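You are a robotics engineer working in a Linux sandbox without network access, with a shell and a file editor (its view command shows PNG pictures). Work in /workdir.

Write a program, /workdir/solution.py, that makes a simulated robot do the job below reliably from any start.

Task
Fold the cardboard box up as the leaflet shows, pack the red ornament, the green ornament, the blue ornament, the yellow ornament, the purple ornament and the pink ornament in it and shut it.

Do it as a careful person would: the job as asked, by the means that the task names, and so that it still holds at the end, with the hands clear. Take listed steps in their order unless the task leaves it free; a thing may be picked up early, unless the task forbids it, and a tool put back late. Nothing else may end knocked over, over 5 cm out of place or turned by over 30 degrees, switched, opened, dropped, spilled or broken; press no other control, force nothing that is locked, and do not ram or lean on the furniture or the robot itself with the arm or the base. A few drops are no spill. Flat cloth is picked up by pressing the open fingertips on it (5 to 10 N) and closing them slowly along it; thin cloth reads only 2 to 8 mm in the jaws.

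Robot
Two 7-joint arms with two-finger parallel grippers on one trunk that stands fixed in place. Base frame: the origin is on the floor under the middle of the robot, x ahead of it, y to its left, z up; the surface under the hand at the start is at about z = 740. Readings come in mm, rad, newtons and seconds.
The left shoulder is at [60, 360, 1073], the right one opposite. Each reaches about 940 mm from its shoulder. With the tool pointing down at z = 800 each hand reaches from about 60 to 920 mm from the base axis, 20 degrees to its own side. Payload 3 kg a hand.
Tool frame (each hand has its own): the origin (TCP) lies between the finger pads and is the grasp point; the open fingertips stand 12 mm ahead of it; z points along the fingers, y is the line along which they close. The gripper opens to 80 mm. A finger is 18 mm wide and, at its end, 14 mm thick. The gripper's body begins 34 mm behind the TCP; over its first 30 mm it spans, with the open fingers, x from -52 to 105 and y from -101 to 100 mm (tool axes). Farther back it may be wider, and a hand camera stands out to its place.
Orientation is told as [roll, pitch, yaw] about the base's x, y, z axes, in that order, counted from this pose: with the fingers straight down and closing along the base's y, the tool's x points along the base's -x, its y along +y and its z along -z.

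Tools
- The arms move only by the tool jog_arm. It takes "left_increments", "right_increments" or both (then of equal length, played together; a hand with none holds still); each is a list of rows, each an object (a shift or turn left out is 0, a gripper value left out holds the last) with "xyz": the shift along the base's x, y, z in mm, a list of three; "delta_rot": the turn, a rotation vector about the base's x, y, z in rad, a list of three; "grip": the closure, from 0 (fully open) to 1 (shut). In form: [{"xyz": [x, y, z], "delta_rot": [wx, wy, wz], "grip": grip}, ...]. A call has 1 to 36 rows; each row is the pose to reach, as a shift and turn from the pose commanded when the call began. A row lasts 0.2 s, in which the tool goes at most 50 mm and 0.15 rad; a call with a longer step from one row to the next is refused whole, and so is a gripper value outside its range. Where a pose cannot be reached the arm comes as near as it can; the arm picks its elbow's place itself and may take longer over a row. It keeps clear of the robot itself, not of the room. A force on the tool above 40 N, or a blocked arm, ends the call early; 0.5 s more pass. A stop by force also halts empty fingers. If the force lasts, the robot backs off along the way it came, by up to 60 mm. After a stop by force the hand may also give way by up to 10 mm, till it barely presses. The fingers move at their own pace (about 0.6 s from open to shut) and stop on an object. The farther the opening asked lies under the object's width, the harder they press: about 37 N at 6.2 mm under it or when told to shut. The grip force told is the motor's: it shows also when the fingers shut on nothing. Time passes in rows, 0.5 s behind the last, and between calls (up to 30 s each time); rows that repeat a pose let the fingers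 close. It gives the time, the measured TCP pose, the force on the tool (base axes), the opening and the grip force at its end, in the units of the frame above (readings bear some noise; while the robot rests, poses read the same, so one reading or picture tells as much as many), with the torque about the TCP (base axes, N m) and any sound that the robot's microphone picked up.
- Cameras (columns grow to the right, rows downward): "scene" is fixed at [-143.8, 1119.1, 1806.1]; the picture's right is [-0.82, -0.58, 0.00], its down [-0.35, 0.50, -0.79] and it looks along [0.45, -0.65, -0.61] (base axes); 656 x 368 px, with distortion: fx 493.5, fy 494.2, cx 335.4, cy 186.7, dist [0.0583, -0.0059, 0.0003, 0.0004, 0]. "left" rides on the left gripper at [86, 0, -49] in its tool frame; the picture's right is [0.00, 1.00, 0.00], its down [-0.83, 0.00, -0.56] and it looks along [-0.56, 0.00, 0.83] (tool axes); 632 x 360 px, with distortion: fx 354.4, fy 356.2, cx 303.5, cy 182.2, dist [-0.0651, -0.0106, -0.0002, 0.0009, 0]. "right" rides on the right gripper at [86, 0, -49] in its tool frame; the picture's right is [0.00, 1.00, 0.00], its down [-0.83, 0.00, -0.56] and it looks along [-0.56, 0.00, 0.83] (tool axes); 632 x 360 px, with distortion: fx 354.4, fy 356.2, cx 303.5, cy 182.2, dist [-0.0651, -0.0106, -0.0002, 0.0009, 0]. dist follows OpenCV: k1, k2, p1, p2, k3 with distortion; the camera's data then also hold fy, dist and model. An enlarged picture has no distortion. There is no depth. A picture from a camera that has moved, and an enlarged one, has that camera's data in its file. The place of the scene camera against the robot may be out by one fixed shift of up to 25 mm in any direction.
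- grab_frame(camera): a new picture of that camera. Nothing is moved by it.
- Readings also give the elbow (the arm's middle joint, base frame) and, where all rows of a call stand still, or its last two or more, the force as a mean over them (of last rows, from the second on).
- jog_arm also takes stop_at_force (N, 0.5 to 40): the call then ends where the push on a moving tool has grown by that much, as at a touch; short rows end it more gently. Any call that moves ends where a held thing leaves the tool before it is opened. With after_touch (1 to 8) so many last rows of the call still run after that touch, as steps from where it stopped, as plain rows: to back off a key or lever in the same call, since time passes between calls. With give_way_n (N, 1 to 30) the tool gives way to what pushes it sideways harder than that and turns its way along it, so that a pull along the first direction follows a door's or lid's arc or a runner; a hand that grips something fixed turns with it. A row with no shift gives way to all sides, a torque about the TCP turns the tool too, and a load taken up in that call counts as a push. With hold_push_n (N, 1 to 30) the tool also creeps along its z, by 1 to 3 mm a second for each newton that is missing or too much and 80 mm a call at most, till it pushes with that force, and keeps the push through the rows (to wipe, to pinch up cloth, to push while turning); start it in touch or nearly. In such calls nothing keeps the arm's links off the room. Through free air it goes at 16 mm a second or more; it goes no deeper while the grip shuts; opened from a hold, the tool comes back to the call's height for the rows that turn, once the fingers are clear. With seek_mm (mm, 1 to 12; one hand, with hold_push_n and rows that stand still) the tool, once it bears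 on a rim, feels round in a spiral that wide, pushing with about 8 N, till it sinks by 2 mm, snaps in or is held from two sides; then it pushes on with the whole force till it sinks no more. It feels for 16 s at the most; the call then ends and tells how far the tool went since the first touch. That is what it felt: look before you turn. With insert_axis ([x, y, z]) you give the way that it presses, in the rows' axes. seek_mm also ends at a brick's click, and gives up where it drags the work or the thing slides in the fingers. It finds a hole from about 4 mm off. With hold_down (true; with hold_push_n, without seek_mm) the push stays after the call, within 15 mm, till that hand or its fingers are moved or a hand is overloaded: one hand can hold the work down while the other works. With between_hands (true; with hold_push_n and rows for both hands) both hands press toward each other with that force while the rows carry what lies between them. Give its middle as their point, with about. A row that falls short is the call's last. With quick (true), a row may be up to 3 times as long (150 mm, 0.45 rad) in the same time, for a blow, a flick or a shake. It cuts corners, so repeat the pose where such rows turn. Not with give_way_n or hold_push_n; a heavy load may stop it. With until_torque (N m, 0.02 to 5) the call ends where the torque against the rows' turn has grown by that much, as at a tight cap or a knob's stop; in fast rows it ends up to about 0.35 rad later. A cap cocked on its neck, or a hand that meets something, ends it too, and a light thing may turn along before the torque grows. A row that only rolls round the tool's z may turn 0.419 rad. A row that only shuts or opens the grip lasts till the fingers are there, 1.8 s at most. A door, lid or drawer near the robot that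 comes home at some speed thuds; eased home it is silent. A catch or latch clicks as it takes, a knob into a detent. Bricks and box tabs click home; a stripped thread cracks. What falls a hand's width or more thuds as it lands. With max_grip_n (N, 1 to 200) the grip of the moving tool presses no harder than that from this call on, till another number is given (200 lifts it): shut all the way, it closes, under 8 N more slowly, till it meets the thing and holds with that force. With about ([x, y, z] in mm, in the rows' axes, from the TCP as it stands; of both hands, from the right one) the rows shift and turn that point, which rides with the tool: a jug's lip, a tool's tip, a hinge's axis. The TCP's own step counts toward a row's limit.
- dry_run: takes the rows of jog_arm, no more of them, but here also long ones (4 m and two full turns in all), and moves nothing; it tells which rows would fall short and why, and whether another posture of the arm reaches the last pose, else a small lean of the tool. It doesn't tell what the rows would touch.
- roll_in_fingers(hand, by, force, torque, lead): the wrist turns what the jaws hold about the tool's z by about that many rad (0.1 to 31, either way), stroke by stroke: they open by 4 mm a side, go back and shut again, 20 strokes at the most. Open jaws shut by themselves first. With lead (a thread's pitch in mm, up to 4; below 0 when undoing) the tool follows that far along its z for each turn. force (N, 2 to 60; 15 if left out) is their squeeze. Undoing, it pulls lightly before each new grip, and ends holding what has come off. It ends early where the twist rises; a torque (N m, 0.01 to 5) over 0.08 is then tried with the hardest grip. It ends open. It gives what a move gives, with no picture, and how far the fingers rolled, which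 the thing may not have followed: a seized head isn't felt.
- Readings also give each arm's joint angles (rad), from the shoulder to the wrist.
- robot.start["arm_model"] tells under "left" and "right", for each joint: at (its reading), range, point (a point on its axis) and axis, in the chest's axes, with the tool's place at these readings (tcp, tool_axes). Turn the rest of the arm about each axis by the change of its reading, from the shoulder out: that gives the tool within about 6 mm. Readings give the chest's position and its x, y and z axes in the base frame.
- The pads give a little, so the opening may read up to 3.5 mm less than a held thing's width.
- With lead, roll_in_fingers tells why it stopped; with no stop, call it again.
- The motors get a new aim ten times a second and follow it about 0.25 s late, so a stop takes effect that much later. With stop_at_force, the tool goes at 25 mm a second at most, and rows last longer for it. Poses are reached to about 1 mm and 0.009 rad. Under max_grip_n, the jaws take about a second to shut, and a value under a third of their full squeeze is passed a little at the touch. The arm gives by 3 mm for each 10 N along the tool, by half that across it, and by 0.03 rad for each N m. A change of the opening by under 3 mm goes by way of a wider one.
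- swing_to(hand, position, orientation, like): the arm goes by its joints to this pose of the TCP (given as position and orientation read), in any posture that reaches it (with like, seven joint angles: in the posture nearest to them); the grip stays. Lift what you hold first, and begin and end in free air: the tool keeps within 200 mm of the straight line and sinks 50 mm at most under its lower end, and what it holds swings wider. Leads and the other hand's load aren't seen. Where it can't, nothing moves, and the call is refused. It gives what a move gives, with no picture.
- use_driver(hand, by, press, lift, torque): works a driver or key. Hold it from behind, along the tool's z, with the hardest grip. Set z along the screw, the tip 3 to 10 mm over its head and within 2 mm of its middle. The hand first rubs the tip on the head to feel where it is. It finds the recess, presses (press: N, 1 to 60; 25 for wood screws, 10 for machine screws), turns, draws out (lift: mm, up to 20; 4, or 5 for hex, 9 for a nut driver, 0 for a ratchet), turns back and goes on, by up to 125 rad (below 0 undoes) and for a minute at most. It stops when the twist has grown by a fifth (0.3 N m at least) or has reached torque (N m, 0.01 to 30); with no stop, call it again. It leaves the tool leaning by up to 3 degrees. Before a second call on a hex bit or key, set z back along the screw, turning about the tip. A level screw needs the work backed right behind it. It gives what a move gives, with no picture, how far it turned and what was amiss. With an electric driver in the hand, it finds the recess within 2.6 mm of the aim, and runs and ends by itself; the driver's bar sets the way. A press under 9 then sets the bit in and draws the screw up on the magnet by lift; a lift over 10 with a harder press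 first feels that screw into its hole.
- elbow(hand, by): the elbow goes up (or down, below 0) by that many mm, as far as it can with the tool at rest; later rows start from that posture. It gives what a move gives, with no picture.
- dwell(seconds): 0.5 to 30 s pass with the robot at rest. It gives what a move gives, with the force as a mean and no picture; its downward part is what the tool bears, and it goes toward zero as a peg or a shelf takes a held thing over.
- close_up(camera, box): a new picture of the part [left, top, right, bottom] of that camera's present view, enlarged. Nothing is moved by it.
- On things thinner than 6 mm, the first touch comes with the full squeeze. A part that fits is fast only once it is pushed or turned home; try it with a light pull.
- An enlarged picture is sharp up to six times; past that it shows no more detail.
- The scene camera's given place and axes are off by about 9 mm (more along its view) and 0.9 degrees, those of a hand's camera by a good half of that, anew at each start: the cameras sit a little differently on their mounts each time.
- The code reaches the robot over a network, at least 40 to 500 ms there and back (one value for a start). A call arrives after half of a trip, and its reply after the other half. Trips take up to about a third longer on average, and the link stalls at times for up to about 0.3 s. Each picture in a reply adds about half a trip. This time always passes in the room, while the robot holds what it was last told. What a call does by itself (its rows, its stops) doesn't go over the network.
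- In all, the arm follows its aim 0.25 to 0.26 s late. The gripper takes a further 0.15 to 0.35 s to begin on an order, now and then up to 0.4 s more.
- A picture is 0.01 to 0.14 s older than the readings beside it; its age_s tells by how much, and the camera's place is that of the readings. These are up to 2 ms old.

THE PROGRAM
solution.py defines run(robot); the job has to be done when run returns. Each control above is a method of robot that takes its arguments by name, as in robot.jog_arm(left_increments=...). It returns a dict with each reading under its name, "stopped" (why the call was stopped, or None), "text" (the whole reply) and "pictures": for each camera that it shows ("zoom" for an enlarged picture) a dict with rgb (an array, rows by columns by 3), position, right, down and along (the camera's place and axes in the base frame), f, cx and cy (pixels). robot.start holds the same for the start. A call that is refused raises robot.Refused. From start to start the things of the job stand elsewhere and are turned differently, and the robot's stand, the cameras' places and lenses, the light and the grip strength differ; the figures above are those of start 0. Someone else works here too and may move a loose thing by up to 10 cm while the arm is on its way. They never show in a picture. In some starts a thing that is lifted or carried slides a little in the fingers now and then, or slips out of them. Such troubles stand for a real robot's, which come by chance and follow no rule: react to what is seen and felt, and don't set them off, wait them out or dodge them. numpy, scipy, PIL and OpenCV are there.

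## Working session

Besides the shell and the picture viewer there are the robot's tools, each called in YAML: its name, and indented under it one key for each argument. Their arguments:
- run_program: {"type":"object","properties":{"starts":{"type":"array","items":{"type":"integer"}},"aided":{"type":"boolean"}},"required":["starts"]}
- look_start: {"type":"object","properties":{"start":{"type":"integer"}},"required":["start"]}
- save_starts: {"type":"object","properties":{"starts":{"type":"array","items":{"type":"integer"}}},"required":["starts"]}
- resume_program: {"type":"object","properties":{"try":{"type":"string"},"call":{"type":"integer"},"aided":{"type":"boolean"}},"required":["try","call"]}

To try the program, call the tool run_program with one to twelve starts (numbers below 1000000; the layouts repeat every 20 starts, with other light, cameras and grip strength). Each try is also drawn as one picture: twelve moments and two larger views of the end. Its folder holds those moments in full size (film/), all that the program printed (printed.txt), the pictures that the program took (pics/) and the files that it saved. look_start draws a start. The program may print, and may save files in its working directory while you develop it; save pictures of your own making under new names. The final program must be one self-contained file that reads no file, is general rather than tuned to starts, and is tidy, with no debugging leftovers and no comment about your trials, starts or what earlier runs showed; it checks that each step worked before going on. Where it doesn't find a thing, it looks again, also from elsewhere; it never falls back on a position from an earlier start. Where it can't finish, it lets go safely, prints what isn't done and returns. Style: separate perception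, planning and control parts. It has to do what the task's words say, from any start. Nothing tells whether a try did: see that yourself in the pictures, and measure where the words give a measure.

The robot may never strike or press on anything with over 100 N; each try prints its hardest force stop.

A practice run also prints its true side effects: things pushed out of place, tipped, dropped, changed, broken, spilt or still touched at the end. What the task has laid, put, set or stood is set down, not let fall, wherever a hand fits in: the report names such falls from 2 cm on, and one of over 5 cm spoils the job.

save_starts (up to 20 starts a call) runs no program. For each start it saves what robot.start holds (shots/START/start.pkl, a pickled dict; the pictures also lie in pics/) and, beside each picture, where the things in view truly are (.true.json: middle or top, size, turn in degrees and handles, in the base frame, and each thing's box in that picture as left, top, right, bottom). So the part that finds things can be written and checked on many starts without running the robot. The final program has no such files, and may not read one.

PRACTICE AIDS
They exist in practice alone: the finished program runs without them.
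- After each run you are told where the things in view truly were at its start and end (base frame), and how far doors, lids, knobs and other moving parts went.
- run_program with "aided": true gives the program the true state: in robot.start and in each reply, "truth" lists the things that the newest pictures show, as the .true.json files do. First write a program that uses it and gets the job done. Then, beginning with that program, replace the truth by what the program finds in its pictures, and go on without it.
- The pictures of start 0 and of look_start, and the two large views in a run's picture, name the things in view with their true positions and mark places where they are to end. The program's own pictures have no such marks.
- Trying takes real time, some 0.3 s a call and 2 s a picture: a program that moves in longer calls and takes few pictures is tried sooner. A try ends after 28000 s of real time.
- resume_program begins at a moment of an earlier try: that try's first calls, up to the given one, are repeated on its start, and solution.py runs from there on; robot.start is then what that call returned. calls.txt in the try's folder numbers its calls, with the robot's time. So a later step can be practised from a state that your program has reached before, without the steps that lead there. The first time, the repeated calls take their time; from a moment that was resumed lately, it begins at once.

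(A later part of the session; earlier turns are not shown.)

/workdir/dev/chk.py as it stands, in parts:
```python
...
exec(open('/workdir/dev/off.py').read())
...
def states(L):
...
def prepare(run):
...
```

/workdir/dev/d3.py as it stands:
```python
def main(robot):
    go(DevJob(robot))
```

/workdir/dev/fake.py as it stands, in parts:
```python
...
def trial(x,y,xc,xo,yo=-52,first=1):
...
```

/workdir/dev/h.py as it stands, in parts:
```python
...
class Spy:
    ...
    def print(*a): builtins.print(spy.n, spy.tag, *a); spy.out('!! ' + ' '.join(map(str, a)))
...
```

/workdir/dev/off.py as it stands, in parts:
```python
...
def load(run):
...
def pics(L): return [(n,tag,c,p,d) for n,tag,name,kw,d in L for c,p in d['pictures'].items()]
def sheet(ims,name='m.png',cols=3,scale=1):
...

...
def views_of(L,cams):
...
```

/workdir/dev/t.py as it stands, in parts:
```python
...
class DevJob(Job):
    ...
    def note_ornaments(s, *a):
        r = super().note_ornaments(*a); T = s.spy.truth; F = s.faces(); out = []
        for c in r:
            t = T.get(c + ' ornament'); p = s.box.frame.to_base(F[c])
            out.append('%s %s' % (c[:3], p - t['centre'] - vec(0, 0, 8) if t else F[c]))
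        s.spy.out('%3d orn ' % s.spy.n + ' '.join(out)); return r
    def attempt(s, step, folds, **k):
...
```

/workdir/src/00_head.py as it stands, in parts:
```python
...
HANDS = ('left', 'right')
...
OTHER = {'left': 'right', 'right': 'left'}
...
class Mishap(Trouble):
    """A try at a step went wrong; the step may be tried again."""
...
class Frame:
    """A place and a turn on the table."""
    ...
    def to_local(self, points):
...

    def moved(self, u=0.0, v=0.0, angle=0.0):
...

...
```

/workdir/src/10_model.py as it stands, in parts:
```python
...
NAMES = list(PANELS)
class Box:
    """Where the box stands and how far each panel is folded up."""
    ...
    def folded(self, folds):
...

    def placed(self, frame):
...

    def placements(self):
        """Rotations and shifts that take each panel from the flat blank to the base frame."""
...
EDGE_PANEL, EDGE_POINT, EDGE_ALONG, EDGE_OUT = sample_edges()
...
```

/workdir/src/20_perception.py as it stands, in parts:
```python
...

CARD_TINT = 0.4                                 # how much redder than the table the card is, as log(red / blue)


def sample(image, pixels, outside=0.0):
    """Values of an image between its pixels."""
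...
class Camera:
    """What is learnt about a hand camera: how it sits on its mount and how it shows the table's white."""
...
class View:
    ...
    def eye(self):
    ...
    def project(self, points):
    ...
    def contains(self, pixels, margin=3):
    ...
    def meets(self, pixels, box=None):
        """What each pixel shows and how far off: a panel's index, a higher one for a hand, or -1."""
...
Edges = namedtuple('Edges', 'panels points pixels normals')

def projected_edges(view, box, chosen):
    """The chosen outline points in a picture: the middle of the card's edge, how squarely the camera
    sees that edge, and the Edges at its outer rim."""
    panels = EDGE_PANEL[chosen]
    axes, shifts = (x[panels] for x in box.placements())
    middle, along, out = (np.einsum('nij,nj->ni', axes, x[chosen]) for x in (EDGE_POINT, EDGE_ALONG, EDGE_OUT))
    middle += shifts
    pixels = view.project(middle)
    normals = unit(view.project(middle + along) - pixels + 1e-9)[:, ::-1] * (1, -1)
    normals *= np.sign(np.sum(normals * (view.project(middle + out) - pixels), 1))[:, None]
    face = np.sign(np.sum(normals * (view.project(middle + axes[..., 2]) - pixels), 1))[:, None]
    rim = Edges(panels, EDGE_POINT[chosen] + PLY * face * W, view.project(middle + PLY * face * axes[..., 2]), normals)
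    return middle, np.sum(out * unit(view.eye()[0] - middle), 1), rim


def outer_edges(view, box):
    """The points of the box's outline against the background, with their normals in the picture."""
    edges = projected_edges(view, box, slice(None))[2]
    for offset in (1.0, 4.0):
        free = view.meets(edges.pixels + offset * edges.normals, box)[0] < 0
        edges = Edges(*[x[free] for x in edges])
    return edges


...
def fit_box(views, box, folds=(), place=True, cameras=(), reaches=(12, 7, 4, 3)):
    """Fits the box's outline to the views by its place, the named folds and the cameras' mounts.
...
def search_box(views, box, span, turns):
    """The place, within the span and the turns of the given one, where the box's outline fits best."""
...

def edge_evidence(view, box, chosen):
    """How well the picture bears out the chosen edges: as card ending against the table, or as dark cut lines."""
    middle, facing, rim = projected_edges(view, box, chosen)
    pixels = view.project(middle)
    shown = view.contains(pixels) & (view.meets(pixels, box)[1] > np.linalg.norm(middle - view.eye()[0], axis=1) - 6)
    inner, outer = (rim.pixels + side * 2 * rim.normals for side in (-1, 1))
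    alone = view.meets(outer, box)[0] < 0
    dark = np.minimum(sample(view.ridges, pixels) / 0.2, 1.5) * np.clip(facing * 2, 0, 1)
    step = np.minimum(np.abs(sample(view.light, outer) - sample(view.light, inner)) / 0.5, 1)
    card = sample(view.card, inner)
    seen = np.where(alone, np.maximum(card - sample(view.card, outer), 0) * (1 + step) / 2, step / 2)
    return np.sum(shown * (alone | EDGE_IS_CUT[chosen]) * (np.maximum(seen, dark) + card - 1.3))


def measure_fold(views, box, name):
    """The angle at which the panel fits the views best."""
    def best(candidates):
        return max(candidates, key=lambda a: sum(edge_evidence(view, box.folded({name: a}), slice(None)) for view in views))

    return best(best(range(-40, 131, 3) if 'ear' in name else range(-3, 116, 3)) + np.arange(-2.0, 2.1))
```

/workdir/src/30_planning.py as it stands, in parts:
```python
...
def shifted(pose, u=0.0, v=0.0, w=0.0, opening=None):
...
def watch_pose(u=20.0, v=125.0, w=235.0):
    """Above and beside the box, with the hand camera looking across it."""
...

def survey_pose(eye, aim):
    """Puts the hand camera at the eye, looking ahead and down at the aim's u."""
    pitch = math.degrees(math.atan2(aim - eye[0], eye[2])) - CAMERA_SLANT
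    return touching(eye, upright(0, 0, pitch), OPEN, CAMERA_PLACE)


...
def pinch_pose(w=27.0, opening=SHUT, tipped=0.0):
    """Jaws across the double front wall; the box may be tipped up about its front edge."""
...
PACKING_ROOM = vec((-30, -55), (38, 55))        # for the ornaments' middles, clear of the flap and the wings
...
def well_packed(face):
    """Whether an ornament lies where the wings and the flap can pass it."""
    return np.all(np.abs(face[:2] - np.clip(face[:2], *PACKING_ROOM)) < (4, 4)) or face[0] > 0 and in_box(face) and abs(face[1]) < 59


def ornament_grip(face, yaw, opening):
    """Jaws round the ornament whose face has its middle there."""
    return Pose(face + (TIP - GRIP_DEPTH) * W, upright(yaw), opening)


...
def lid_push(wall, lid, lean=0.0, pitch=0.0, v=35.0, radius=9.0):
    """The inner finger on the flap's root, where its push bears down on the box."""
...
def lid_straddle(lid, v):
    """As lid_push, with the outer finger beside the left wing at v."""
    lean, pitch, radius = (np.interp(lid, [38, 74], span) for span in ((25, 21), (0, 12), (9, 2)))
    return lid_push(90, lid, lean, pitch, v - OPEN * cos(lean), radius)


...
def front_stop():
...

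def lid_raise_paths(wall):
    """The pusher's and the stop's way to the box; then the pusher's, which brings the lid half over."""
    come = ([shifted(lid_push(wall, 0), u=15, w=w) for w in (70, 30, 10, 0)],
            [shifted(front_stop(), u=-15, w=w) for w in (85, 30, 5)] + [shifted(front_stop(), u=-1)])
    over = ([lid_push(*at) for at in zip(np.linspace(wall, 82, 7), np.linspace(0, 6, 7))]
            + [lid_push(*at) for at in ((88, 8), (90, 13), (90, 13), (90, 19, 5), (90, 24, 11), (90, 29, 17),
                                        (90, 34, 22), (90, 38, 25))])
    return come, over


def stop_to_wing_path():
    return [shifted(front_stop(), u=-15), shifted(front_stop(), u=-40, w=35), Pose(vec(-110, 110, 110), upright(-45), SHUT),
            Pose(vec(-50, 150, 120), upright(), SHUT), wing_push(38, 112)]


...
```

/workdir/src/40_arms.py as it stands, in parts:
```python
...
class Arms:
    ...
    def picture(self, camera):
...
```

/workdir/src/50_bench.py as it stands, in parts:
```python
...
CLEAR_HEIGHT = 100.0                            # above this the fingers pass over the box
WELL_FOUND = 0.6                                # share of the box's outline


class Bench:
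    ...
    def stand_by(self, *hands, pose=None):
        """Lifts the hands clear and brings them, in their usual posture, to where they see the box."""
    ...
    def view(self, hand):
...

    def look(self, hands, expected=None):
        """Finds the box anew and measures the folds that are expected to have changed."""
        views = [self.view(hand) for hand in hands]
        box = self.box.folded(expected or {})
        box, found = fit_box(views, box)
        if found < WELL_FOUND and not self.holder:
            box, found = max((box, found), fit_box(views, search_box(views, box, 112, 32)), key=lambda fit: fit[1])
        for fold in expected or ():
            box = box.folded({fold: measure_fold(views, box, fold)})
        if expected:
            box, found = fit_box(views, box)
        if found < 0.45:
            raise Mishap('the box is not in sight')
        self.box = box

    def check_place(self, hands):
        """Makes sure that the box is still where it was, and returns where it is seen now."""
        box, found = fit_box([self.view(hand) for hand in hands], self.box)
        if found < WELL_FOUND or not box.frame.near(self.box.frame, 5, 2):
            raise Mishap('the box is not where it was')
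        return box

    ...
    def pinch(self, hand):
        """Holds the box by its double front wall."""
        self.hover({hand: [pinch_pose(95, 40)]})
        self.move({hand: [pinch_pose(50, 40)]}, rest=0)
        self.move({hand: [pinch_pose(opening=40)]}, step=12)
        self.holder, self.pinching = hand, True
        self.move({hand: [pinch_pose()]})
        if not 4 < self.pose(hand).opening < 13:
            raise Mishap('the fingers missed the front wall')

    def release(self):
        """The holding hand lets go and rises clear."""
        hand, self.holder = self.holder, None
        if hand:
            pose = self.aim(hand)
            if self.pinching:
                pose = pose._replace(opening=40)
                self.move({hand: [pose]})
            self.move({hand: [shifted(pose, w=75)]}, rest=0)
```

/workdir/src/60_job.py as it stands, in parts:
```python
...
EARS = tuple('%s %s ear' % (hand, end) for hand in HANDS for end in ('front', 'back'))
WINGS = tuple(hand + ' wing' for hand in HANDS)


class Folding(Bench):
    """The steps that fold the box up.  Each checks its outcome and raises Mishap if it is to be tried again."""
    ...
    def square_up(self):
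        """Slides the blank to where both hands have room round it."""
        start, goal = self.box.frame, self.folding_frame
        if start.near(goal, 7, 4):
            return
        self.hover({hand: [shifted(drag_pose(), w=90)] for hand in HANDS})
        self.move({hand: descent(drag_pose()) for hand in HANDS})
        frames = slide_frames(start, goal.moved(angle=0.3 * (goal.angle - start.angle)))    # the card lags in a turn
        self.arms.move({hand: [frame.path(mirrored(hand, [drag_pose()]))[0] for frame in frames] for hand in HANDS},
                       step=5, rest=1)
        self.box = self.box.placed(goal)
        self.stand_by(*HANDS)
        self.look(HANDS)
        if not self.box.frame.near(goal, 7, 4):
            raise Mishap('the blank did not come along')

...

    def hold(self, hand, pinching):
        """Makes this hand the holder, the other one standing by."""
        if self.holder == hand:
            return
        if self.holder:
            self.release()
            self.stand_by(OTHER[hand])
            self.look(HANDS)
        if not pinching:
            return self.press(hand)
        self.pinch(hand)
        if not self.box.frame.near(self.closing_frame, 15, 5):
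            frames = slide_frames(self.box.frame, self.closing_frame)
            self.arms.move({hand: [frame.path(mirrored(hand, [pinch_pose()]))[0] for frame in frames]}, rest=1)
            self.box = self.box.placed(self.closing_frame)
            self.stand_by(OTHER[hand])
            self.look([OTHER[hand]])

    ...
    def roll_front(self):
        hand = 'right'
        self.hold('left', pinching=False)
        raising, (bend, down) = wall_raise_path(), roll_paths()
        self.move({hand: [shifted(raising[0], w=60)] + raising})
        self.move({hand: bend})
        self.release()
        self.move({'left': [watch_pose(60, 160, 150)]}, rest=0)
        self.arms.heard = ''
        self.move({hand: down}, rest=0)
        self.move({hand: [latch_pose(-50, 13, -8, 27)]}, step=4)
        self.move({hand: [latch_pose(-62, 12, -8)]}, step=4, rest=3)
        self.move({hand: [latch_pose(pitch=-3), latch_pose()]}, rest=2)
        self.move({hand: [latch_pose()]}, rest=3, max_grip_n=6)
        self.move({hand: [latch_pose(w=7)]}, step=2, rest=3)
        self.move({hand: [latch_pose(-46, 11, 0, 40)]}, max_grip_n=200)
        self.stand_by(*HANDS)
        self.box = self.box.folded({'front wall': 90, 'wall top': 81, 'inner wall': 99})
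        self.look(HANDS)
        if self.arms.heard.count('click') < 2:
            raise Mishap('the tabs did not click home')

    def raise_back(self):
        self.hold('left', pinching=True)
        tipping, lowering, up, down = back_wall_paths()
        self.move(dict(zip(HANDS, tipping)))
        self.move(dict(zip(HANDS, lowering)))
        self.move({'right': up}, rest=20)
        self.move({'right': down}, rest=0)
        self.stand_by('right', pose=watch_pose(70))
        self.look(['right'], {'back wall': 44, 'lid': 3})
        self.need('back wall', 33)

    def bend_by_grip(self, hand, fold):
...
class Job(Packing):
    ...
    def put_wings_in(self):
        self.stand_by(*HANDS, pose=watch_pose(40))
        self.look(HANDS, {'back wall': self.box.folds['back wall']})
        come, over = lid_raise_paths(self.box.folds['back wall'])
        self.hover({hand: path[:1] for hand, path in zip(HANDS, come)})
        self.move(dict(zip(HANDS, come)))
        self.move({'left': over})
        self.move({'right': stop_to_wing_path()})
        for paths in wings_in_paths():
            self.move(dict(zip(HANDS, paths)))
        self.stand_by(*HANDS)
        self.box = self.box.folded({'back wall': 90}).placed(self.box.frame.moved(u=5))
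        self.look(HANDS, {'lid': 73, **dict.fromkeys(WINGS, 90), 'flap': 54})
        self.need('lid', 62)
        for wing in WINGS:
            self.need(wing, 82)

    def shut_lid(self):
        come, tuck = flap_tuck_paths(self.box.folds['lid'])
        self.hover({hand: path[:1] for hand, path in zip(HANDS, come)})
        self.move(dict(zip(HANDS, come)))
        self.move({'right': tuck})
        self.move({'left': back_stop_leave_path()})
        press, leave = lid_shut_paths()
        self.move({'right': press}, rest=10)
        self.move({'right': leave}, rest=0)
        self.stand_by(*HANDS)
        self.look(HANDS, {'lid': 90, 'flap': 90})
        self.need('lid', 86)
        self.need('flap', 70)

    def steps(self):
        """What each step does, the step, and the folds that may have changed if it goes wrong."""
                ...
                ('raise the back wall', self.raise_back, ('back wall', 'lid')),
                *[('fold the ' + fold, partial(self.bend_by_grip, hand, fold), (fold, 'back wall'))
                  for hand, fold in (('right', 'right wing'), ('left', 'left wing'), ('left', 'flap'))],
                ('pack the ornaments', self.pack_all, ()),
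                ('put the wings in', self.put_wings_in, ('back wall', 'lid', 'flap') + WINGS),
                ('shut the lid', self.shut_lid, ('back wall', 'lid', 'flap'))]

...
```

```bash
cd /workdir && cat runs/066_start5/dev.txt | cut -c1-230
```

```text
== bend_by_grip left flap
  6  317s look lr  found 0.76 err [-0.2  1.2] -0.4
  9  319s check found 0.74 err [-1.1  1.6] -0.3
 18  339s look l f 74/55? bw 40/- found 0.81 err [0.3 0. ] -0.4
== pack_all
 26  348s look lr  found 0.77 err [-0.5  0.1] -0.1
 29 orn red [-0.1  0.8 -0. ] gre [-0.2  0.8 -0. ] blu [-1.   0.4 -0. ] yel [-0.7  1.1 -0. ] pur [-0.6  0.7 -0. ] pin [-1.3  1.5  0. ]
 31 orn red [-0.3  1.6  0.8] gre [0.1 2.3 1.2] blu [-0.8  1.3  0. ] pur [-0.7  1.6 -0. ]
 37  363s check found 0.64 err [ 1.5 -0.2] 0.1
 41 orn red [0.2 2.2 1.1]
 43 orn gre [0.2 1.  0.7] yel [-0.7  1.5  0.4] pin [-1.2  1.9 -0. ]
 49  383s check found 0.93 err [-0.5  0.5] -0.3
 53 orn red [0.2 2.1 1.4] gre [-0.5  0.6  1.1]
 55 orn blu [-0.1  1.1 -0. ] yel [-0.3  2.7  1.3] pur [-0.7  1.3  0.3]
 61  402s check found 0.88 err [-0.4  0.3] -0.3
 65 orn red [1.3 1.1 1.4] gre [ 0.5 -0.3  1.1] blu [1.7 0.7 0.2]
 67 orn yel [-0.9  0.6  1.3] pin [-2.4  1.1  1.1]
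 73  423s check found 0.72 err [-0.9  0. ] 0.1
 77 orn red [-1.1  1.9  0.8] gre [-1.8  0.3  1.2] yel [-0.5  0.6  1.2]
 79 orn pur [0.3 1.1 0.3] pin [-0.8  2.8  1.5]
 85  443s check found 0.76 err [1.3 0.3] -0.4
 89 orn red [0.8 2.2 0.1] gre [ 0.7  1.  -0.3] yel [0.3 1.3 0.7] pur [0.1 1.5 1.2]
 91 orn pin [-0.9  0.9  1.1]
 97  462s check found 0.75 err [0.1 0.8] -0.4
101 orn red [-0.3  2.  -0.2] gre [-0.8  1.  -0.2] blu [-0.4  1.2  0.2] pin [-0.3  0.2  1.7]
105  473s look lr  found 0.88 err [-0.3  0.4] -0.2
106 orn red [-0.8  1.9 -0.2] gre [-1.   0.9 -0.2] blu [-0.3  1.3 -0.2] yel [-0.3  1.3 -0.2] pur [-0.7  1.2 -0.2] pin [-0.   1.5 -0.2]
== put_wings_in
111  478s look lr bw 40/42? found 0.80 err [-0.2 -0. ] -0.2
114  482s check found 0.72 err [1.5 0.6] -0.3
125  506s look lr l 23/19 lw 25/63 rw 18/-1 f 0/55 found 0.48 err [0.1 0.6] 0.1
!! Try 1: the lid stands at 23 degrees.
130  512s look lr bw 83/42? l 25/19 f 1/55 lw 12/63 rw 6/-1 found 0.51 err [0.1 0.7] 0.0
135  517s look lr bw 79/42? found 0.50 err [0.1 0.8] 0.0
138  522s check found 0.42 err [1.8 1.6] -0.1
!! Try 2: the box is not where it was.
144  528s look lr bw 83/42? l 15/19 f 1/55 lw 2/63 rw -3/-1 found 0.66 err [0.  0.7] -0.0
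149  533s look lr bw 51/42? found 0.78 err [0.2 0.7] 0.1
152  538s check found 0.45 err [1.6 1.9] -0.0
!! Try 3: the box is not where it was.
158  544s look lr bw 90/42? l 15/19 f -5/55 lw 2/63 rw 0/-1 found 0.47 err [0.1 0.6] -0.0
163  550s look lr bw 80/42? found 0.66 err [-0.   0.8] 0.0
166  554s check found 0.44 err [1.8 1.7] -0.0
!! Try 4: the box is not where it was.
!! TROUBLE it went wrong 4 times
```

View /workdir/runs/066_start5/film.png

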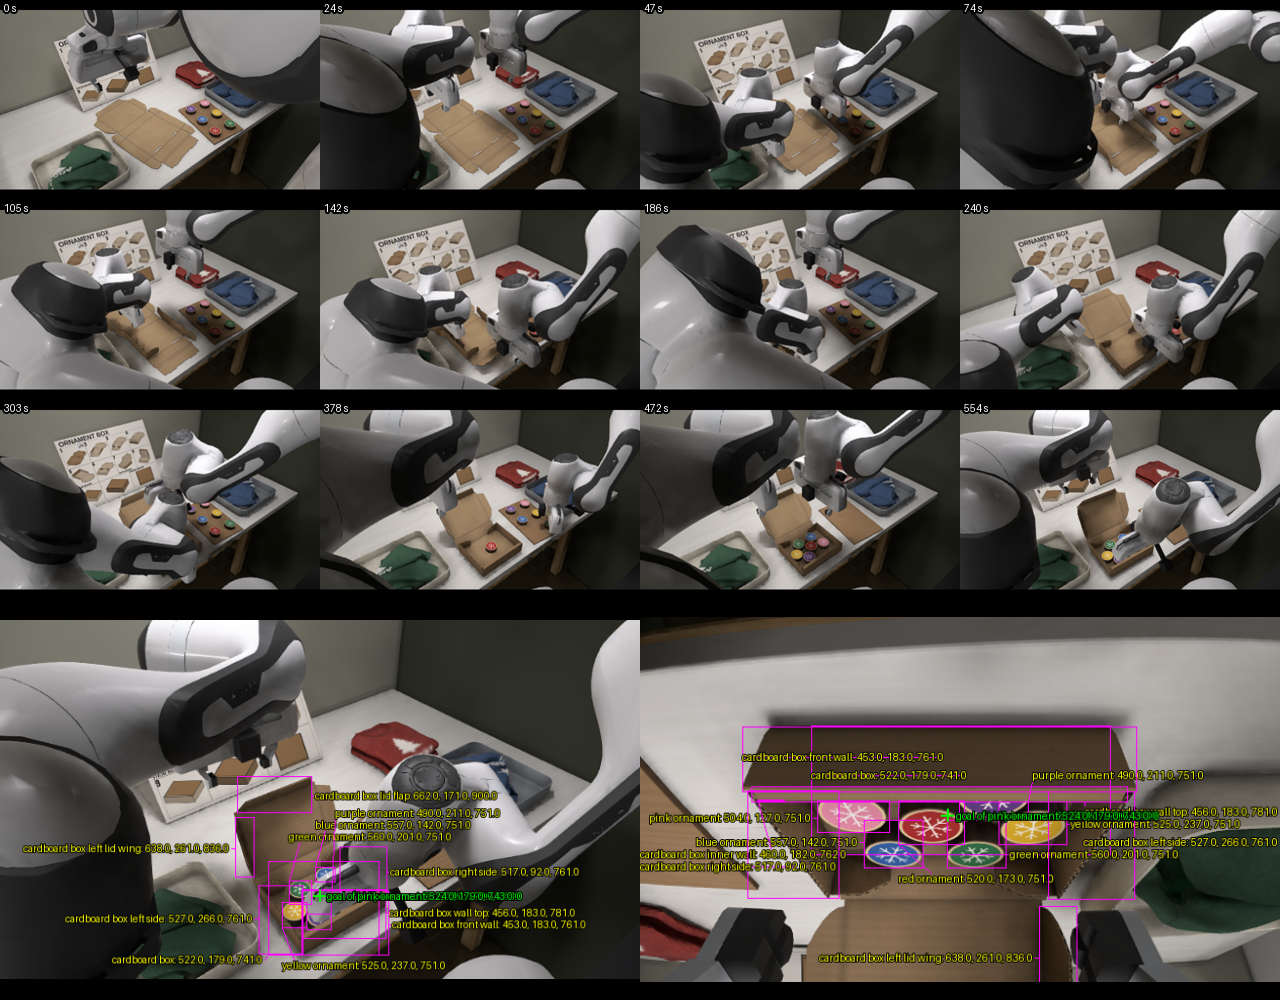

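```bash
cd /workdir && python3 - <<'EOF'
exec(open('/workdir/dev/off.py').read())
L=load('066_start5')
for n,tag,name,kw,d in L[111:126]:
    if 'left_position' in d and name!='grab_frame': print(n,name,[k[:5]+str(len(v)) for k,v in kw.items() if 'incr' in k],'%.1f'%d['clock'],d['left_position'],d['left_wrist_force'],d['right_position'],d['right_wrist_force'],d['right_opening'])
P=[(n,c,p) for n,tag,c,p,d in pics(L) if n in (18,110,111,113,114,124,125)]
print([(n,c) for n,c,p in P])
sheet([p['rgb'] for n,c,p in P][:7],cols=3,scale=.75)
EOF
sed -n 1,3p runs/066_start5/calls.txt; tail -2 runs/066_start5/calls.txt
```

```text
112 jog_arm ['left_13', 'right13'] 481.8 [726.4, 231.4, 939.9] [-0.6, -0.7, 0.5] [407.6, 151.4, 857.7] [0.1, -0.7, -0.1] 80.0
115 jog_arm ['left_6', 'right6'] 484.3 [726.7, 230.0, 870.6] [-0.3, -0.4, 0.5] [421.8, 153.0, 772.3] [0.0, 0.0, -0.6] 80.0
116 jog_arm ['left_16'] 488.1 [495.5, 229.4, 877.1] [-0.6, -1.0, 2.2] [421.7, 153.0, 772.4] [0.5, -1.1, -0.2] 80.0
117 jog_arm ['right20'] 492.8 [495.9, 229.6, 877.0] [-0.5, -0.9, 1.6] [506.6, 28.1, 853.8] [-0.4, -1.0, 0.6] 0.0
118 jog_arm ['left_10', 'right10'] 495.5 [495.7, 201.4, 878.1] [-0.4, 1.6, 2.8] [506.5, 58.6, 853.4] [0.2, -2.7, -1.0] 0.0
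119 jog_arm ['left_11', 'right11'] 498.4 [458.4, 199.1, 815.6] [0.2, -0.9, 3.0] [476.3, 59.3, 799.5] [-0.3, 0.2, -0.1] 0.0
120 jog_arm ['left_9', 'right9'] 500.9 [457.7, 208.5, 865.2] [0.5, -0.3, -0.4] [477.2, 14.9, 798.3] [1.3, 0.0, 0.6] 0.0
121 jog_arm ['left_13', 'right13'] 504.2 [525.1, 277.5, 975.3] [0.4, -1.2, 0.0] [527.4, 28.2, 974.7] [-0.2, 0.3, 0.9] 79.9
122 swing_to [] 505.1 [524.9, 277.8, 974.9] [-0.2, 0.5, -0.5] [527.2, 28.6, 974.5] [-1.5, 0.2, 0.0] 79.9
123 swing_to [] 506.0 [524.6, 277.8, 974.9] [-0.1, -0.8, -0.3] [527.4, 28.5, 974.7] [0.5, 0.8, 0.7] 79.9
[(18, 'left'), (110, 'left'), (111, 'right'), (113, 'left'), (114, 'right'), (124, 'left'), (125, 'right')]
1 2.4 s jog_arm
2 2.6 s grab_frame
3 5.5 s jog_arm
344 554.0 s grab_frame
345 554.3 s grab_frame
```

View /workdir/m.png

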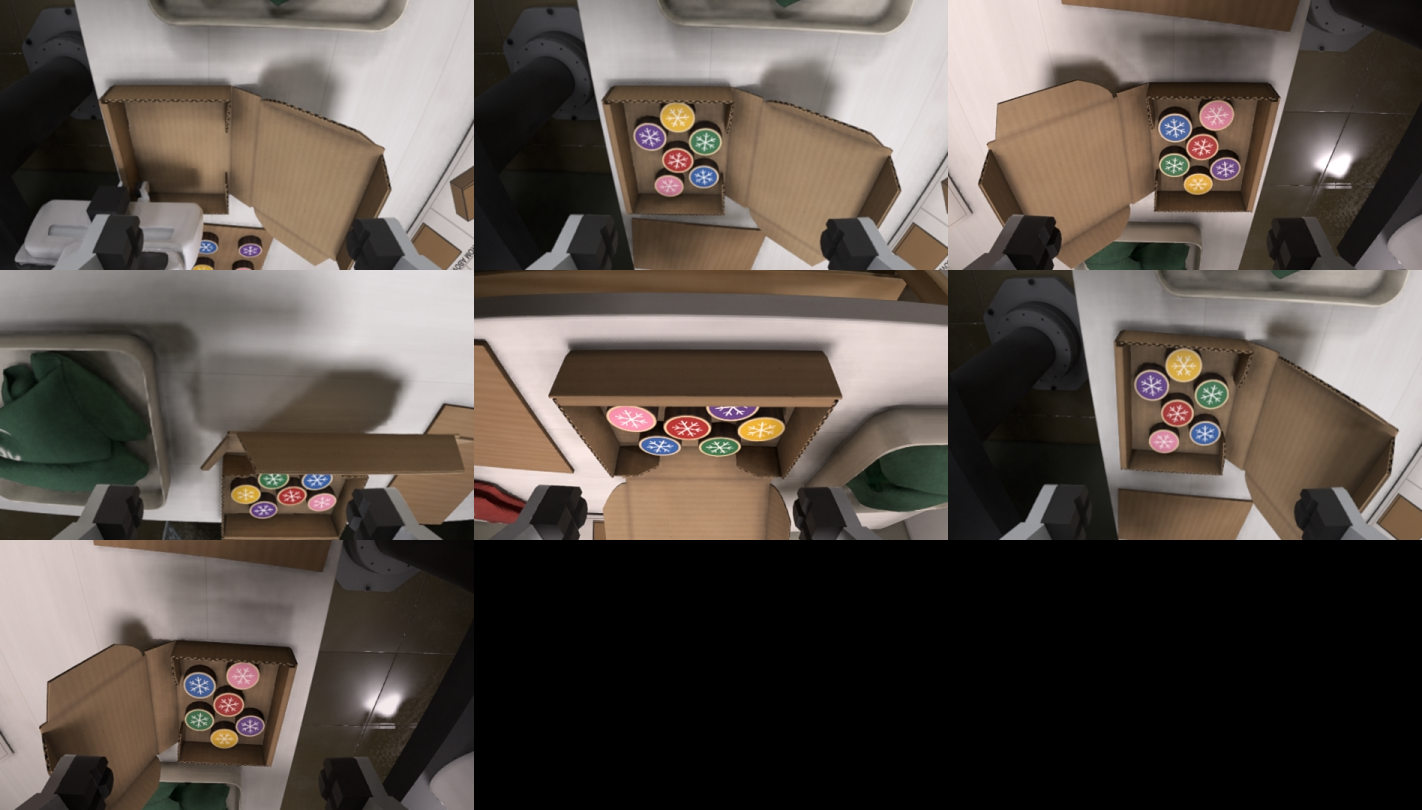

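```bash
cd /workdir && python3 - <<'EOF'
exec(open('/workdir/dev/off.py').read())
L=load('066_start5')
for n,tag,name,kw,d in L[:27]:
    T={t['name'][14:]:t['now'] for t in d.get('truth') or [] if 'now' in t and ('lid' in t['name'] or 'back wall' in t['name'])}
    if T: print(n,name,T)
L5=load('065_start5')
for n,tag,name,kw,d in L5[150:]:
    T={t['name'][14:]:t['now'] for t in d.get('truth') or [] if 'now' in t and ('lid' in t['name'] or 'back wall' in t['name'])}
    print(n,tag,name,T, d.get('right_opening'),d.get('right_wrist_force') if name=='jog_arm' else '') if n>168 else 0
P=[(n,c,p) for n,tag,c,p,d in pics(L) if n in (0,5,6)]+[(n,c,p) for n,tag,c,p,d in pics(L5) if n==179]
print([(n,c) for n,c,p in P])
sheet([p['rgb'] for n,c,p in P][-4:],cols=2,scale=.9)
EOF
```

```text
3 jog_arm {'left lid wing': 50.9, 'right lid wing': 1.4}
4 swing_to {'left lid wing': 50.9, 'right lid wing': 1.4, 'lid flap': 40.4}
5 grab_frame {'left lid wing': 50.9, 'right lid wing': 1.4, 'lid flap': 40.4}
6 grab_frame {'left lid wing': 50.9, 'right lid wing': 1.4, 'lid flap': 40.4}
13 jog_arm {'lid flap': 2.0, 'left lid wing': 50.9, 'lid': 2.7}
14 jog_arm {'lid flap': 107.2, 'left lid wing': 50.9, 'lid': 1.7}
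15 jog_arm {'lid flap': 55.1, 'left lid wing': 50.9}
20 jog_arm {'left lid wing': 50.9}
23 jog_arm {'right lid wing': 1.4, 'lid flap': 55.1, 'lid': 0.1, 'back wall': 42.3}
24 swing_to {'right lid wing': 1.4, 'lid flap': 55.1, 'lid': 0.1, 'back wall': 42.3}
25 grab_frame {'right lid wing': 1.4, 'lid flap': 55.1, 'lid': 0.1, 'back wall': 42.3}
26 grab_frame {'right lid wing': 1.4, 'lid flap': 55.1, 'lid': 0.1, 'back wall': 42.3}
169 bend_by_grip right right wing jog_arm {} 80.0 [-0.2, -1.0, -1.2]
170 bend_by_grip right right wing grab_frame {} None 
171 bend_by_grip right right wing jog_arm {} 80.0 [0.3, 0.3, 0.4]
172 bend_by_grip right right wing jog_arm {} 80.0 [0.7, -0.5, -0.8]
173 bend_by_grip right right wing jog_arm {} 80.0 [-0.4, -0.4, 0.7]
174 bend_by_grip right right wing jog_arm {'right lid wing': -0.2, 'lid': 3.8, 'lid flap': 54.4} 2.5 [0.6, 0.6, 0.9]
175 bend_by_grip right right wing jog_arm {'right lid wing': 99.5, 'lid': 3.8, 'lid flap': 36.5} 2.4 [1.8, -2.6, 2.5]
176 bend_by_grip right right wing jog_arm {'right lid wing': 50.9} 19.8 [-0.6, -0.4, -0.8]
177 bend_by_grip right right wing jog_arm {} 80.2 [0.2, -1.1, -1.0]
178 bend_by_grip right right wing swing_to {} 80.2 
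179 bend_by_grip right right wing grab_frame {} None 
[(0, 'right'), (5, 'left'), (6, 'right'), (179, 'right')]
```

View /workdir/m.png

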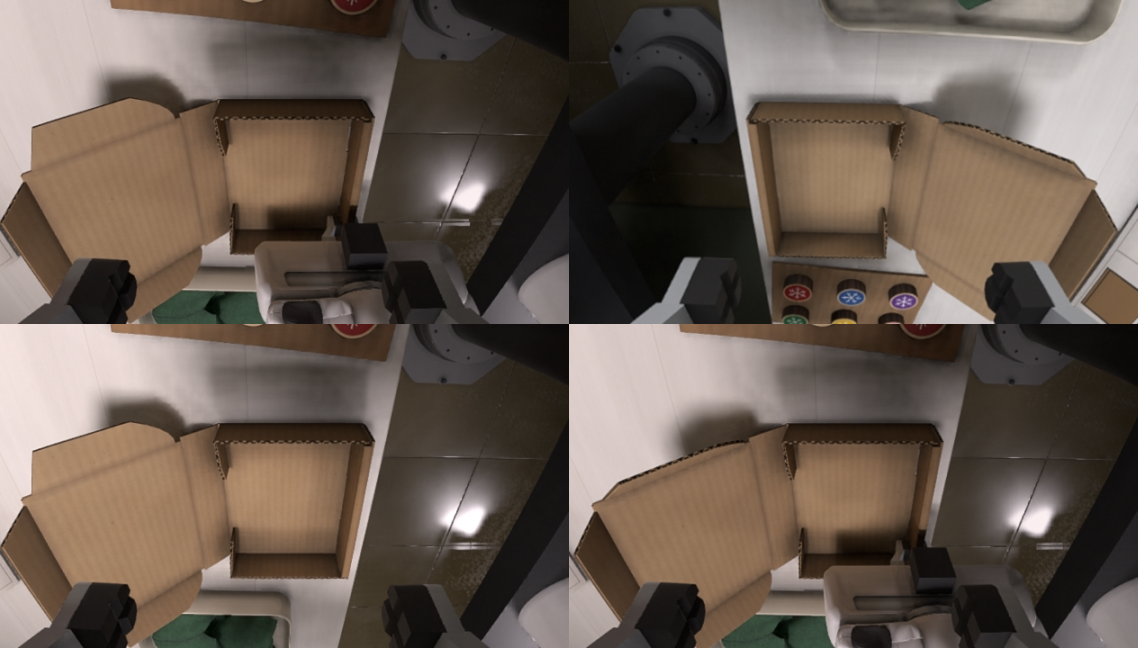

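```bash
cd /workdir && cat >> dev/chk.py <<'EOF'
def prepare2(run):
    """views by call, true states, and the program's own states"""
    L=load(run); ST=pickle.load(open(glob.glob(f'/workdir/runs/{run}*/states.pkl')[0],'rb')); cams={h:Camera() for h in HANDS}
    for h in HANDS: cams[h].mount,cams[h].white=ST[-1][1]['cams'][h]
    return L,{v.n:v for v in views_of(L,cams)},states(L),{n:Box(Frame(*s['frame']),s['folds']) for n,s in ST}
def wire(v,box,z=1):
    im=cv2.resize(np.clip(v.rgb*1.2,0,255).astype(np.uint8),None,fx=z,fy=z,interpolation=cv2.INTER_CUBIC)
    m,f,rim=projected_edges(v,box,slice(None)); px=v.project(m); ok=v.contains(px)&(v.meets(px,box)[1]>np.linalg.norm(m-v.eye()[0],axis=1)-6)
    for p in px[ok]: cv2.circle(im,tuple(((p+.5)*z*16-8).astype(int)),12,(0,255,255),-1,cv2.LINE_AA,4)
    return im
EOF
python3 - <<'EOF'
exec(open('/workdir/dev/chk.py').read())
L,Vs,S,E=prepare2('066_start5')
b=E[18].folded({'right wing':1,'flap':55,'back wall':42,'lid':0})
for a in range(30,90,6): print(a,round(edge_evidence(Vs[18],b.folded({'flap':a}),slice(None)),1),end='; ')
print()
b2=E[125].folded({'right wing':-1,'left wing':63,'flap':55,'lid':19,'back wall':50})
for a in range(38,70,3): print(a,round(sum(edge_evidence(Vs[k],b2.folded({'back wall':a}),slice(None)) for k in (124,125)),1),end='; ')
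print('wrong:',sum(edge_evidence(Vs[k],E[130],slice(None)) for k in (124,125)))
sheet([wire(Vs[18],E[18]),wire(Vs[18],b),wire(Vs[124],b2),wire(Vs[125],b2),Vs[124].card*255,Vs[125].card*255],cols=2)
EOF
```

```text
30 122.5; 36 122.5; 42 122.6; 48 122.7; 54 123.6; 60 135.7; 66 134.0; 72 133.3; 78 133.5; 84 137.7; 
38 148.2; 41 142.9; 44 165.6; 47 289.9; 50 239.9; 53 204.1; 56 187.5; 59 182.2; 62 179.9; 65 181.6; 68 180.4; wrong: 232.3719111306738
```

View /workdir/m.png

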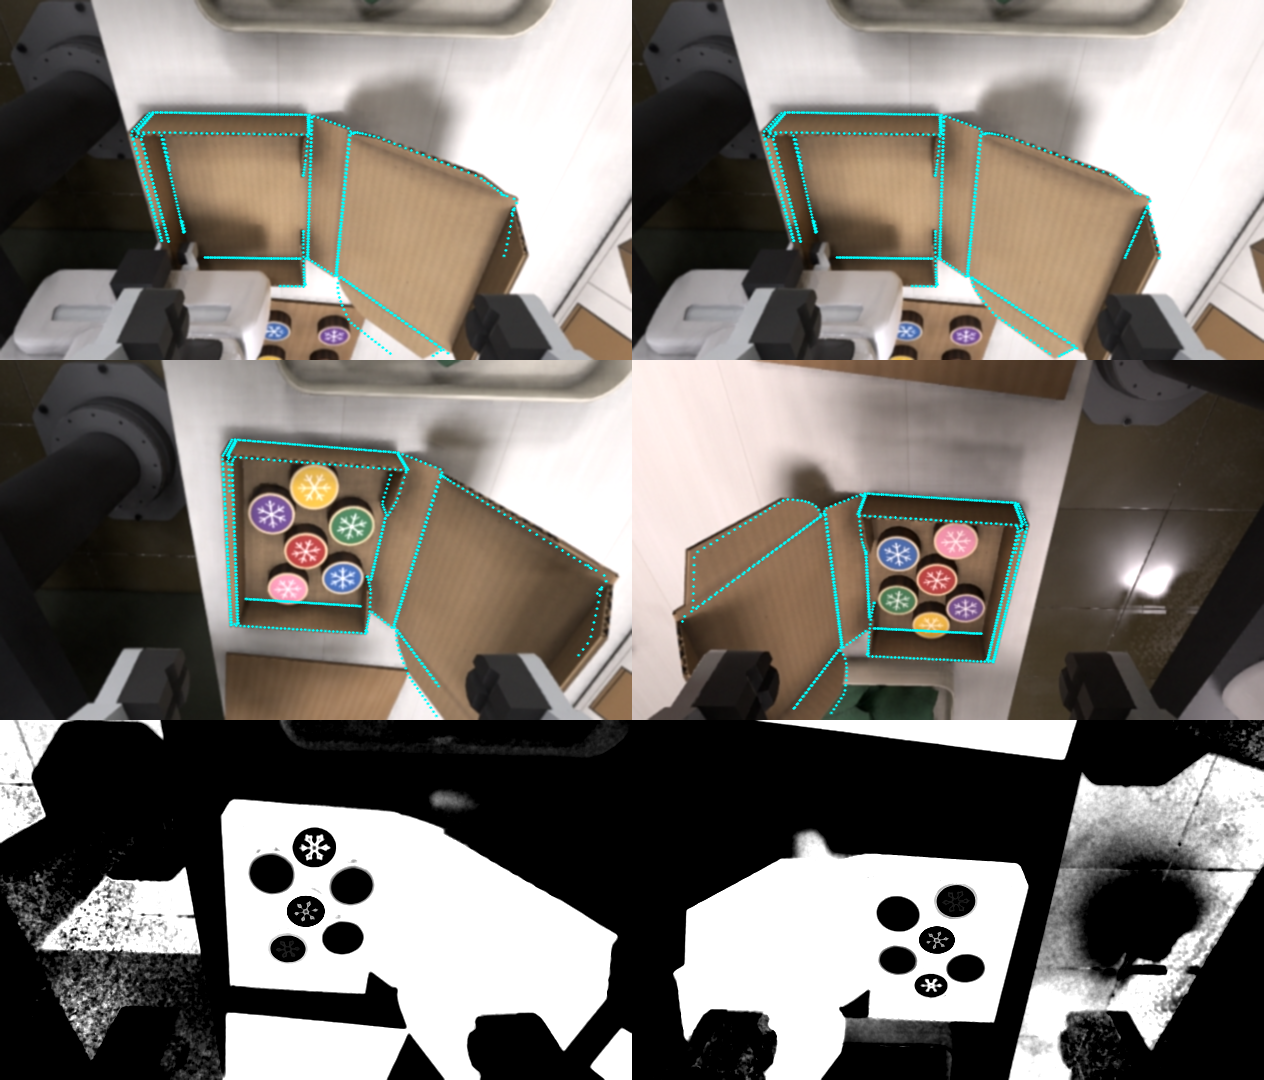

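```bash
cd /workdir && python3 - <<'EOF'
def sub(f, a, b):
    s=open(f).read(); assert s.count(a)==1, (f,a,s.count(a)); open(f,'w').write(s.replace(a,b))
P='src/20_perception.py'
sub(P,'''def measure_fold(''','''def coverage(view, box):
    """How much more card than other things the box would cover in the picture."""
    pixels = np.mgrid[4:view.size[0] - 4:8, 4:view.size[1] - 4:8].reshape(2, -1).T
    shown = view.meets(pixels, box)[0]
    return np.sum(sample(view.card, pixels[(shown >= 0) & (shown < len(NAMES))]) - 0.5)


def search_lid(views, box):
    """The angles of the back wall and the lid, roughly, at which the box covers the most card."""
    states = [box.folded({'back wall': wall, 'lid': lid}) for wall, lid in product(range(0, 91, 9), repeat=2)]
    return max(states, key=lambda state: sum(coverage(view, state) for view in views))


def measure_fold(''')
sub(P,'''    def best(candidates):
        return max(candidates, key=lambda a: sum(edge_evidence(view, box.folded({name: a}), slice(None)) for view in views))

    return best(best(range(-40, 131, 3) if 'ear' in name else range(-3, 116, 3)) + np.arange(-2.0, 2.1))''','''    def evidence(angle):
        state = box.folded({name: angle})
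        return sum(edge_evidence(view, state) + coverage(view, state) for view in views)

    rough = max(range(-40, 131, 3) if 'ear' in name else range(-3, 116, 3), key=evidence)
    return max(rough + np.arange(-2.0, 2.1), key=evidence)''')
s=open(P).read()
s=s.replace('def projected_edges(view, box, chosen):','def projected_edges(view, box):').replace('''"""The chosen outline points in a picture''','''"""The outline points in a picture''')
s=s.replace('''    panels = EDGE_PANEL[chosen]
    axes, shifts = (x[panels] for x in box.placements())
    middle, along, out = (np.einsum('nij,nj->ni', axes, x[chosen]) for x in (EDGE_POINT, EDGE_ALONG, EDGE_OUT))''','''    axes, shifts = (x[EDGE_PANEL] for x in box.placements())
    middle, along, out = (np.einsum('nij,nj->ni', axes, x) for x in (EDGE_POINT, EDGE_ALONG, EDGE_OUT))''')
s=s.replace('Edges(panels, EDGE_POINT[chosen] +','Edges(EDGE_PANEL, EDGE_POINT +').replace('projected_edges(view, box, slice(None))','projected_edges(view, box)').replace('def edge_evidence(view, box, chosen):','def edge_evidence(view, box):')
s=s.replace('bears out the chosen edges','bears out the edges').replace('projected_edges(view, box, chosen)','projected_edges(view, box)').replace('EDGE_IS_CUT[chosen]','EDGE_IS_CUT')
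open(P,'w').write(s)
B='src/50_bench.py'
s=open(B).read()
i=s.index('    def look(self'); j=s.index('    def check_place')
s=s[:i]+'''    def look(self, hands, expected=None):
        """Finds the box anew and measures the folds that are expected to have changed."""
        box, found = track_box([self.view(hand) for hand in hands], self.box, expected or {}, bool(self.holder))
        if found < 0.45:
            raise Mishap('the box is not in sight')
        self.box = box

'''+s[j:]
s=s.replace('''WELL_FOUND = 0.6                                # share of the box's outline
''','')
open(B,'w').write(s)
sub(P,'''as log(red / blue)
''','''as log(red / blue)
WELL_FOUND = 0.6                                # a share of the box's outline
''')
open(P,'a').write('''

def track_box(views, box, expected, held):
    """Finds the box near where it was and measures the folds for which an angle is expected."""
    def better(*fits):
        return max(fits, key=lambda fit: fit[1])

    fit = fit_box(views, box.folded(expected))
    if fit[1] < WELL_FOUND and not held:
        fit = better(fit, fit_box(views, search_box(views, fit[0], 112, 32)))
    if 'lid' in expected:
        hinges = ('back wall', 'lid')
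        fit = better(*[fit_box(views, start, hinges) for start in (fit[0], search_lid(views, fit[0]))])
    box = fit[0]
    for fold in expected:
        box = box.folded({fold: measure_fold(views, box, fold)})
    return fit_box(views, box) if expected else fit
''')
sub('dev/chk.py','projected_edges(v,box,slice(None))','projected_edges(v,box)')
EOF
python3 - <<'EOF'
exec(open('/workdir/dev/chk.py').read())
L,Vs,S,E=prepare2('066_start5')
t=time.time()
b=E[114].folded({'back wall':90}); b=b.placed(b.frame.moved(u=5))
b,f=track_box([Vs[124],Vs[125]],b,{'back wall':90,'lid':73,'left wing':90,'right wing':90,'flap':54},False)
print(time.time()-t,f,S[125].frame.to_local(b.frame.origin),{k:round(b.folds[k]) for k in ('back wall','lid','left wing','right wing','flap')})
L,Vs,S=prepare('065_start5')
prev=None
for n,v in Vs.items():
    if L[n-1][2]=='swing_to' and L[n+1 if n+1<len(L) else n][2]!='grab_frame' or n==179 or L[n-2][2]=='swing_to' and L[n-1][2]=='grab_frame':
        vs=[Vs[k] for k in (n-1,n) if k in Vs]
        if prev is not None:
            ch=[k for k in NAMES if abs(S[n].folds[k]-prev.folds[k])>8 and k not in ('wall top','inner wall')]
            bb=S[n].folded({'back wall':43}) if n>135 else S[n]
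            if ch: print(n,v.tag,' '.join('%s %.0f/%.0f'%(k,measure_fold(vs,bb,k),S[n].folds[k]) for k in ch))
        prev=S[n]
EOF
```

```text
5.850789785385132 0.9016064257028112 [0.2  0.71 0.  ] {'back wall': 47, 'lid': 20, 'left wing': 82, 'right wing': 0, 'flap': 52}
39 lift_sides left side 25/28 right side 29/30
50 crease_sides left side 87/88 left front ear -21/-21 left back ear -24/-22 right side 88/87 right front ear -15/-16 right back ear -13/-16
63 fold_ear left -1 left front ear 90/91
81 fold_ear right -1 right front ear 91/92
94 lift_front front wall 18/16
111 roll_front front wall 90/89
126 fold_ear right 1 right back ear 100/93
143 fold_ear left 1 left back ear 96/94
150 raise_back lid 2/12
156 bend_by_grip left left wing left wing 48/51
162 bend_by_grip left flap flap 55/54
179 bend_by_grip right right wing flap 45/36 right wing 54/51
```

```bash
cd /workdir && python3 - <<'EOF'
def sub(f, a, b, n=1):
    s=open(f).read(); assert s.count(a)==n, (f,a,s.count(a)); open(f,'w').write(s.replace(a,b))
P='src/30_planning.py'
s=open(P).read()
i=s.index('def lid_raise_paths'); j=s.index('def stop_to_wing_path')
s=s[:i]+'''def lid_raise_paths(wall, lid):
    """The pusher's and the stop's way to the box; then the pusher's, which brings the lid half over."""
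    come = ([shifted(lid_push(wall, lid), u=15, w=w) for w in (70, 30, 10, 0)],
            [shifted(front_stop(), u=-15, w=w) for w in (85, 30, 5)] + [shifted(front_stop(), u=-1)])
    stages = [(*at, 0) for at in zip(np.linspace(wall, 82, 7), np.linspace(0, 6, 7))]
    stages += [(88, 8, 0), (90, 13, 0), (90, 13, 0), (90, 19, 5), (90, 24, 11), (90, 29, 17), (90, 34, 22), (90, 38, 25)]
    return come, [lid_push(raised, np.clip(lid, bent, 38), lean) for raised, bent, lean in stages]


'''+s[j:]
i=s.index('    return np.all(np.abs(face[:2] - np.clip'); j=s.index('def ornament_grip')
s=s[:i]+'''    return face[0] > PACKING_ROOM[0, 0] - 4 and abs(face[1]) < PACKING_ROOM[1, 1] + 4


'''+s[j:]
s=s.replace('''def survey_pose(''','''def lid_watch_pose():
    """High enough to show the raised lid clear of the fingers."""
    return watch_pose(55, 85, 300)


def survey_pose(''')
open(P,'w').write(s)
B='src/50_bench.py'
sub(B,'pinch_pose(95, 40)','pinch_pose(95, 30)'); sub(B,'pinch_pose(50, 40)','pinch_pose(50, 30)'); sub(B,'pinch_pose(opening=40)','pinch_pose(opening=30)'); sub(B,'pose._replace(opening=40)','pose._replace(opening=30)')
J='src/60_job.py'
sub(J,'pose=watch_pose(70))','pose=lid_watch_pose())',3)
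sub(J,'''            self.stand_by(OTHER[hand])
            self.look(HANDS)
        if not pinching''','''            self.stand_by(OTHER[hand], pose=self.watching())
            self.look(HANDS)
        if not pinching''')
sub(J,'''    def hold(self, hand, pinching):''','''    def watching(self):
        return lid_watch_pose() if self.box.folds['back wall'] > 20 else watch_pose()

    def hold(self, hand, pinching):''')
sub(J,'''        self.stand_by(*HANDS, pose=watch_pose(40))
        self.look(HANDS, {'back wall': self.box.folds['back wall']})
        come, over = lid_raise_paths(self.box.folds['back wall'])''','''        self.release()
        self.stand_by(*HANDS, pose=lid_watch_pose())
        self.look(HANDS, {fold: self.box.folds[fold] for fold in LID_FOLDS})
        for hand, fold in GRIPPED_FOLDS:
            if self.box.folds[fold] < 35:
                self.bend_by_grip(hand, fold)
                return self.put_wings_in()
        come, over = lid_raise_paths(self.box.folds['back wall'], self.box.folds['lid'])''')
sub(J,'''        self.stand_by(*HANDS)
        self.box = self.box.folded({'back wall': 90}).placed(self.box.frame.moved(u=5))
        self.look(HANDS, {'lid': 73, **dict.fromkeys(WINGS, 90), 'flap': 54})''','''        self.stand_by(*HANDS)
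        self.box = self.box.placed(self.box.frame.moved(u=5))
        self.look(HANDS, dict(zip(LID_FOLDS, (90, 73, 90, 90, 54))))''')
sub(J,"self.look(HANDS, {'lid': 90, 'flap': 90})","self.look(HANDS, dict(zip(LID_FOLDS, (90, 90, 90, 90, 90))))")
sub(J,'''WINGS = tuple(hand + ' wing' for hand in HANDS)
''','''WINGS = tuple(hand + ' wing' for hand in HANDS)
LID_FOLDS = ('back wall', 'lid', *WINGS, 'flap')
GRIPPED_FOLDS = (('right', 'right wing'), ('left', 'left wing'), ('left', 'flap'))     # and the hand that grips each
''')
sub(J,'''(fold, 'back wall'))
                  for hand, fold in (('right', 'right wing'), ('left', 'left wing'), ('left', 'flap'))],''','''LID_FOLDS) for hand, fold in GRIPPED_FOLDS],''')
sub(J,"('back wall', 'lid', 'flap') + WINGS)","LID_FOLDS)")
sub(J,"('back wall', 'lid', 'flap'))]","LID_FOLDS)]")
sub(J,'''max_grip_n=200)
        self.stand_by(*HANDS)

    def attempt''','''max_grip_n=200)
        self.stand_by(*HANDS, pose=self.watching())

    def attempt''')
sub('dev/t.py',"""s.spy.out('%3d orn ' % s.spy.n + ' '.join(out)); return r""","""s.spy.out('%3d orn ' % s.spy.n + ' '.join(out) + (' | ' + ' '.join(str(np.round(p[:2]).astype(int)) for p in s.packed.values()) if len(r) == 6 else '')); return r""")
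EOF
./mk2 dev/t.py dev/d3.py; python3 - <<'EOF'
exec(open('/workdir/dev/fake.py').read())
for a in ((583,150,506,610),(400,140,400,410),(536,190,490,560,-23)):
    trial(*a)
EOF
```

```text
583 150 t 493 calls 205 {}
400 140 t 486 calls 202 {('fold the left front ear in', 'l'): [0.08, 4, 0.1], ('put the wings in', 'l'): [0.09, 4, 0.1], ('put the wings in', 'r'): [0.05, 7, 0.1]}
536 190 t 492 calls 205 {}
```

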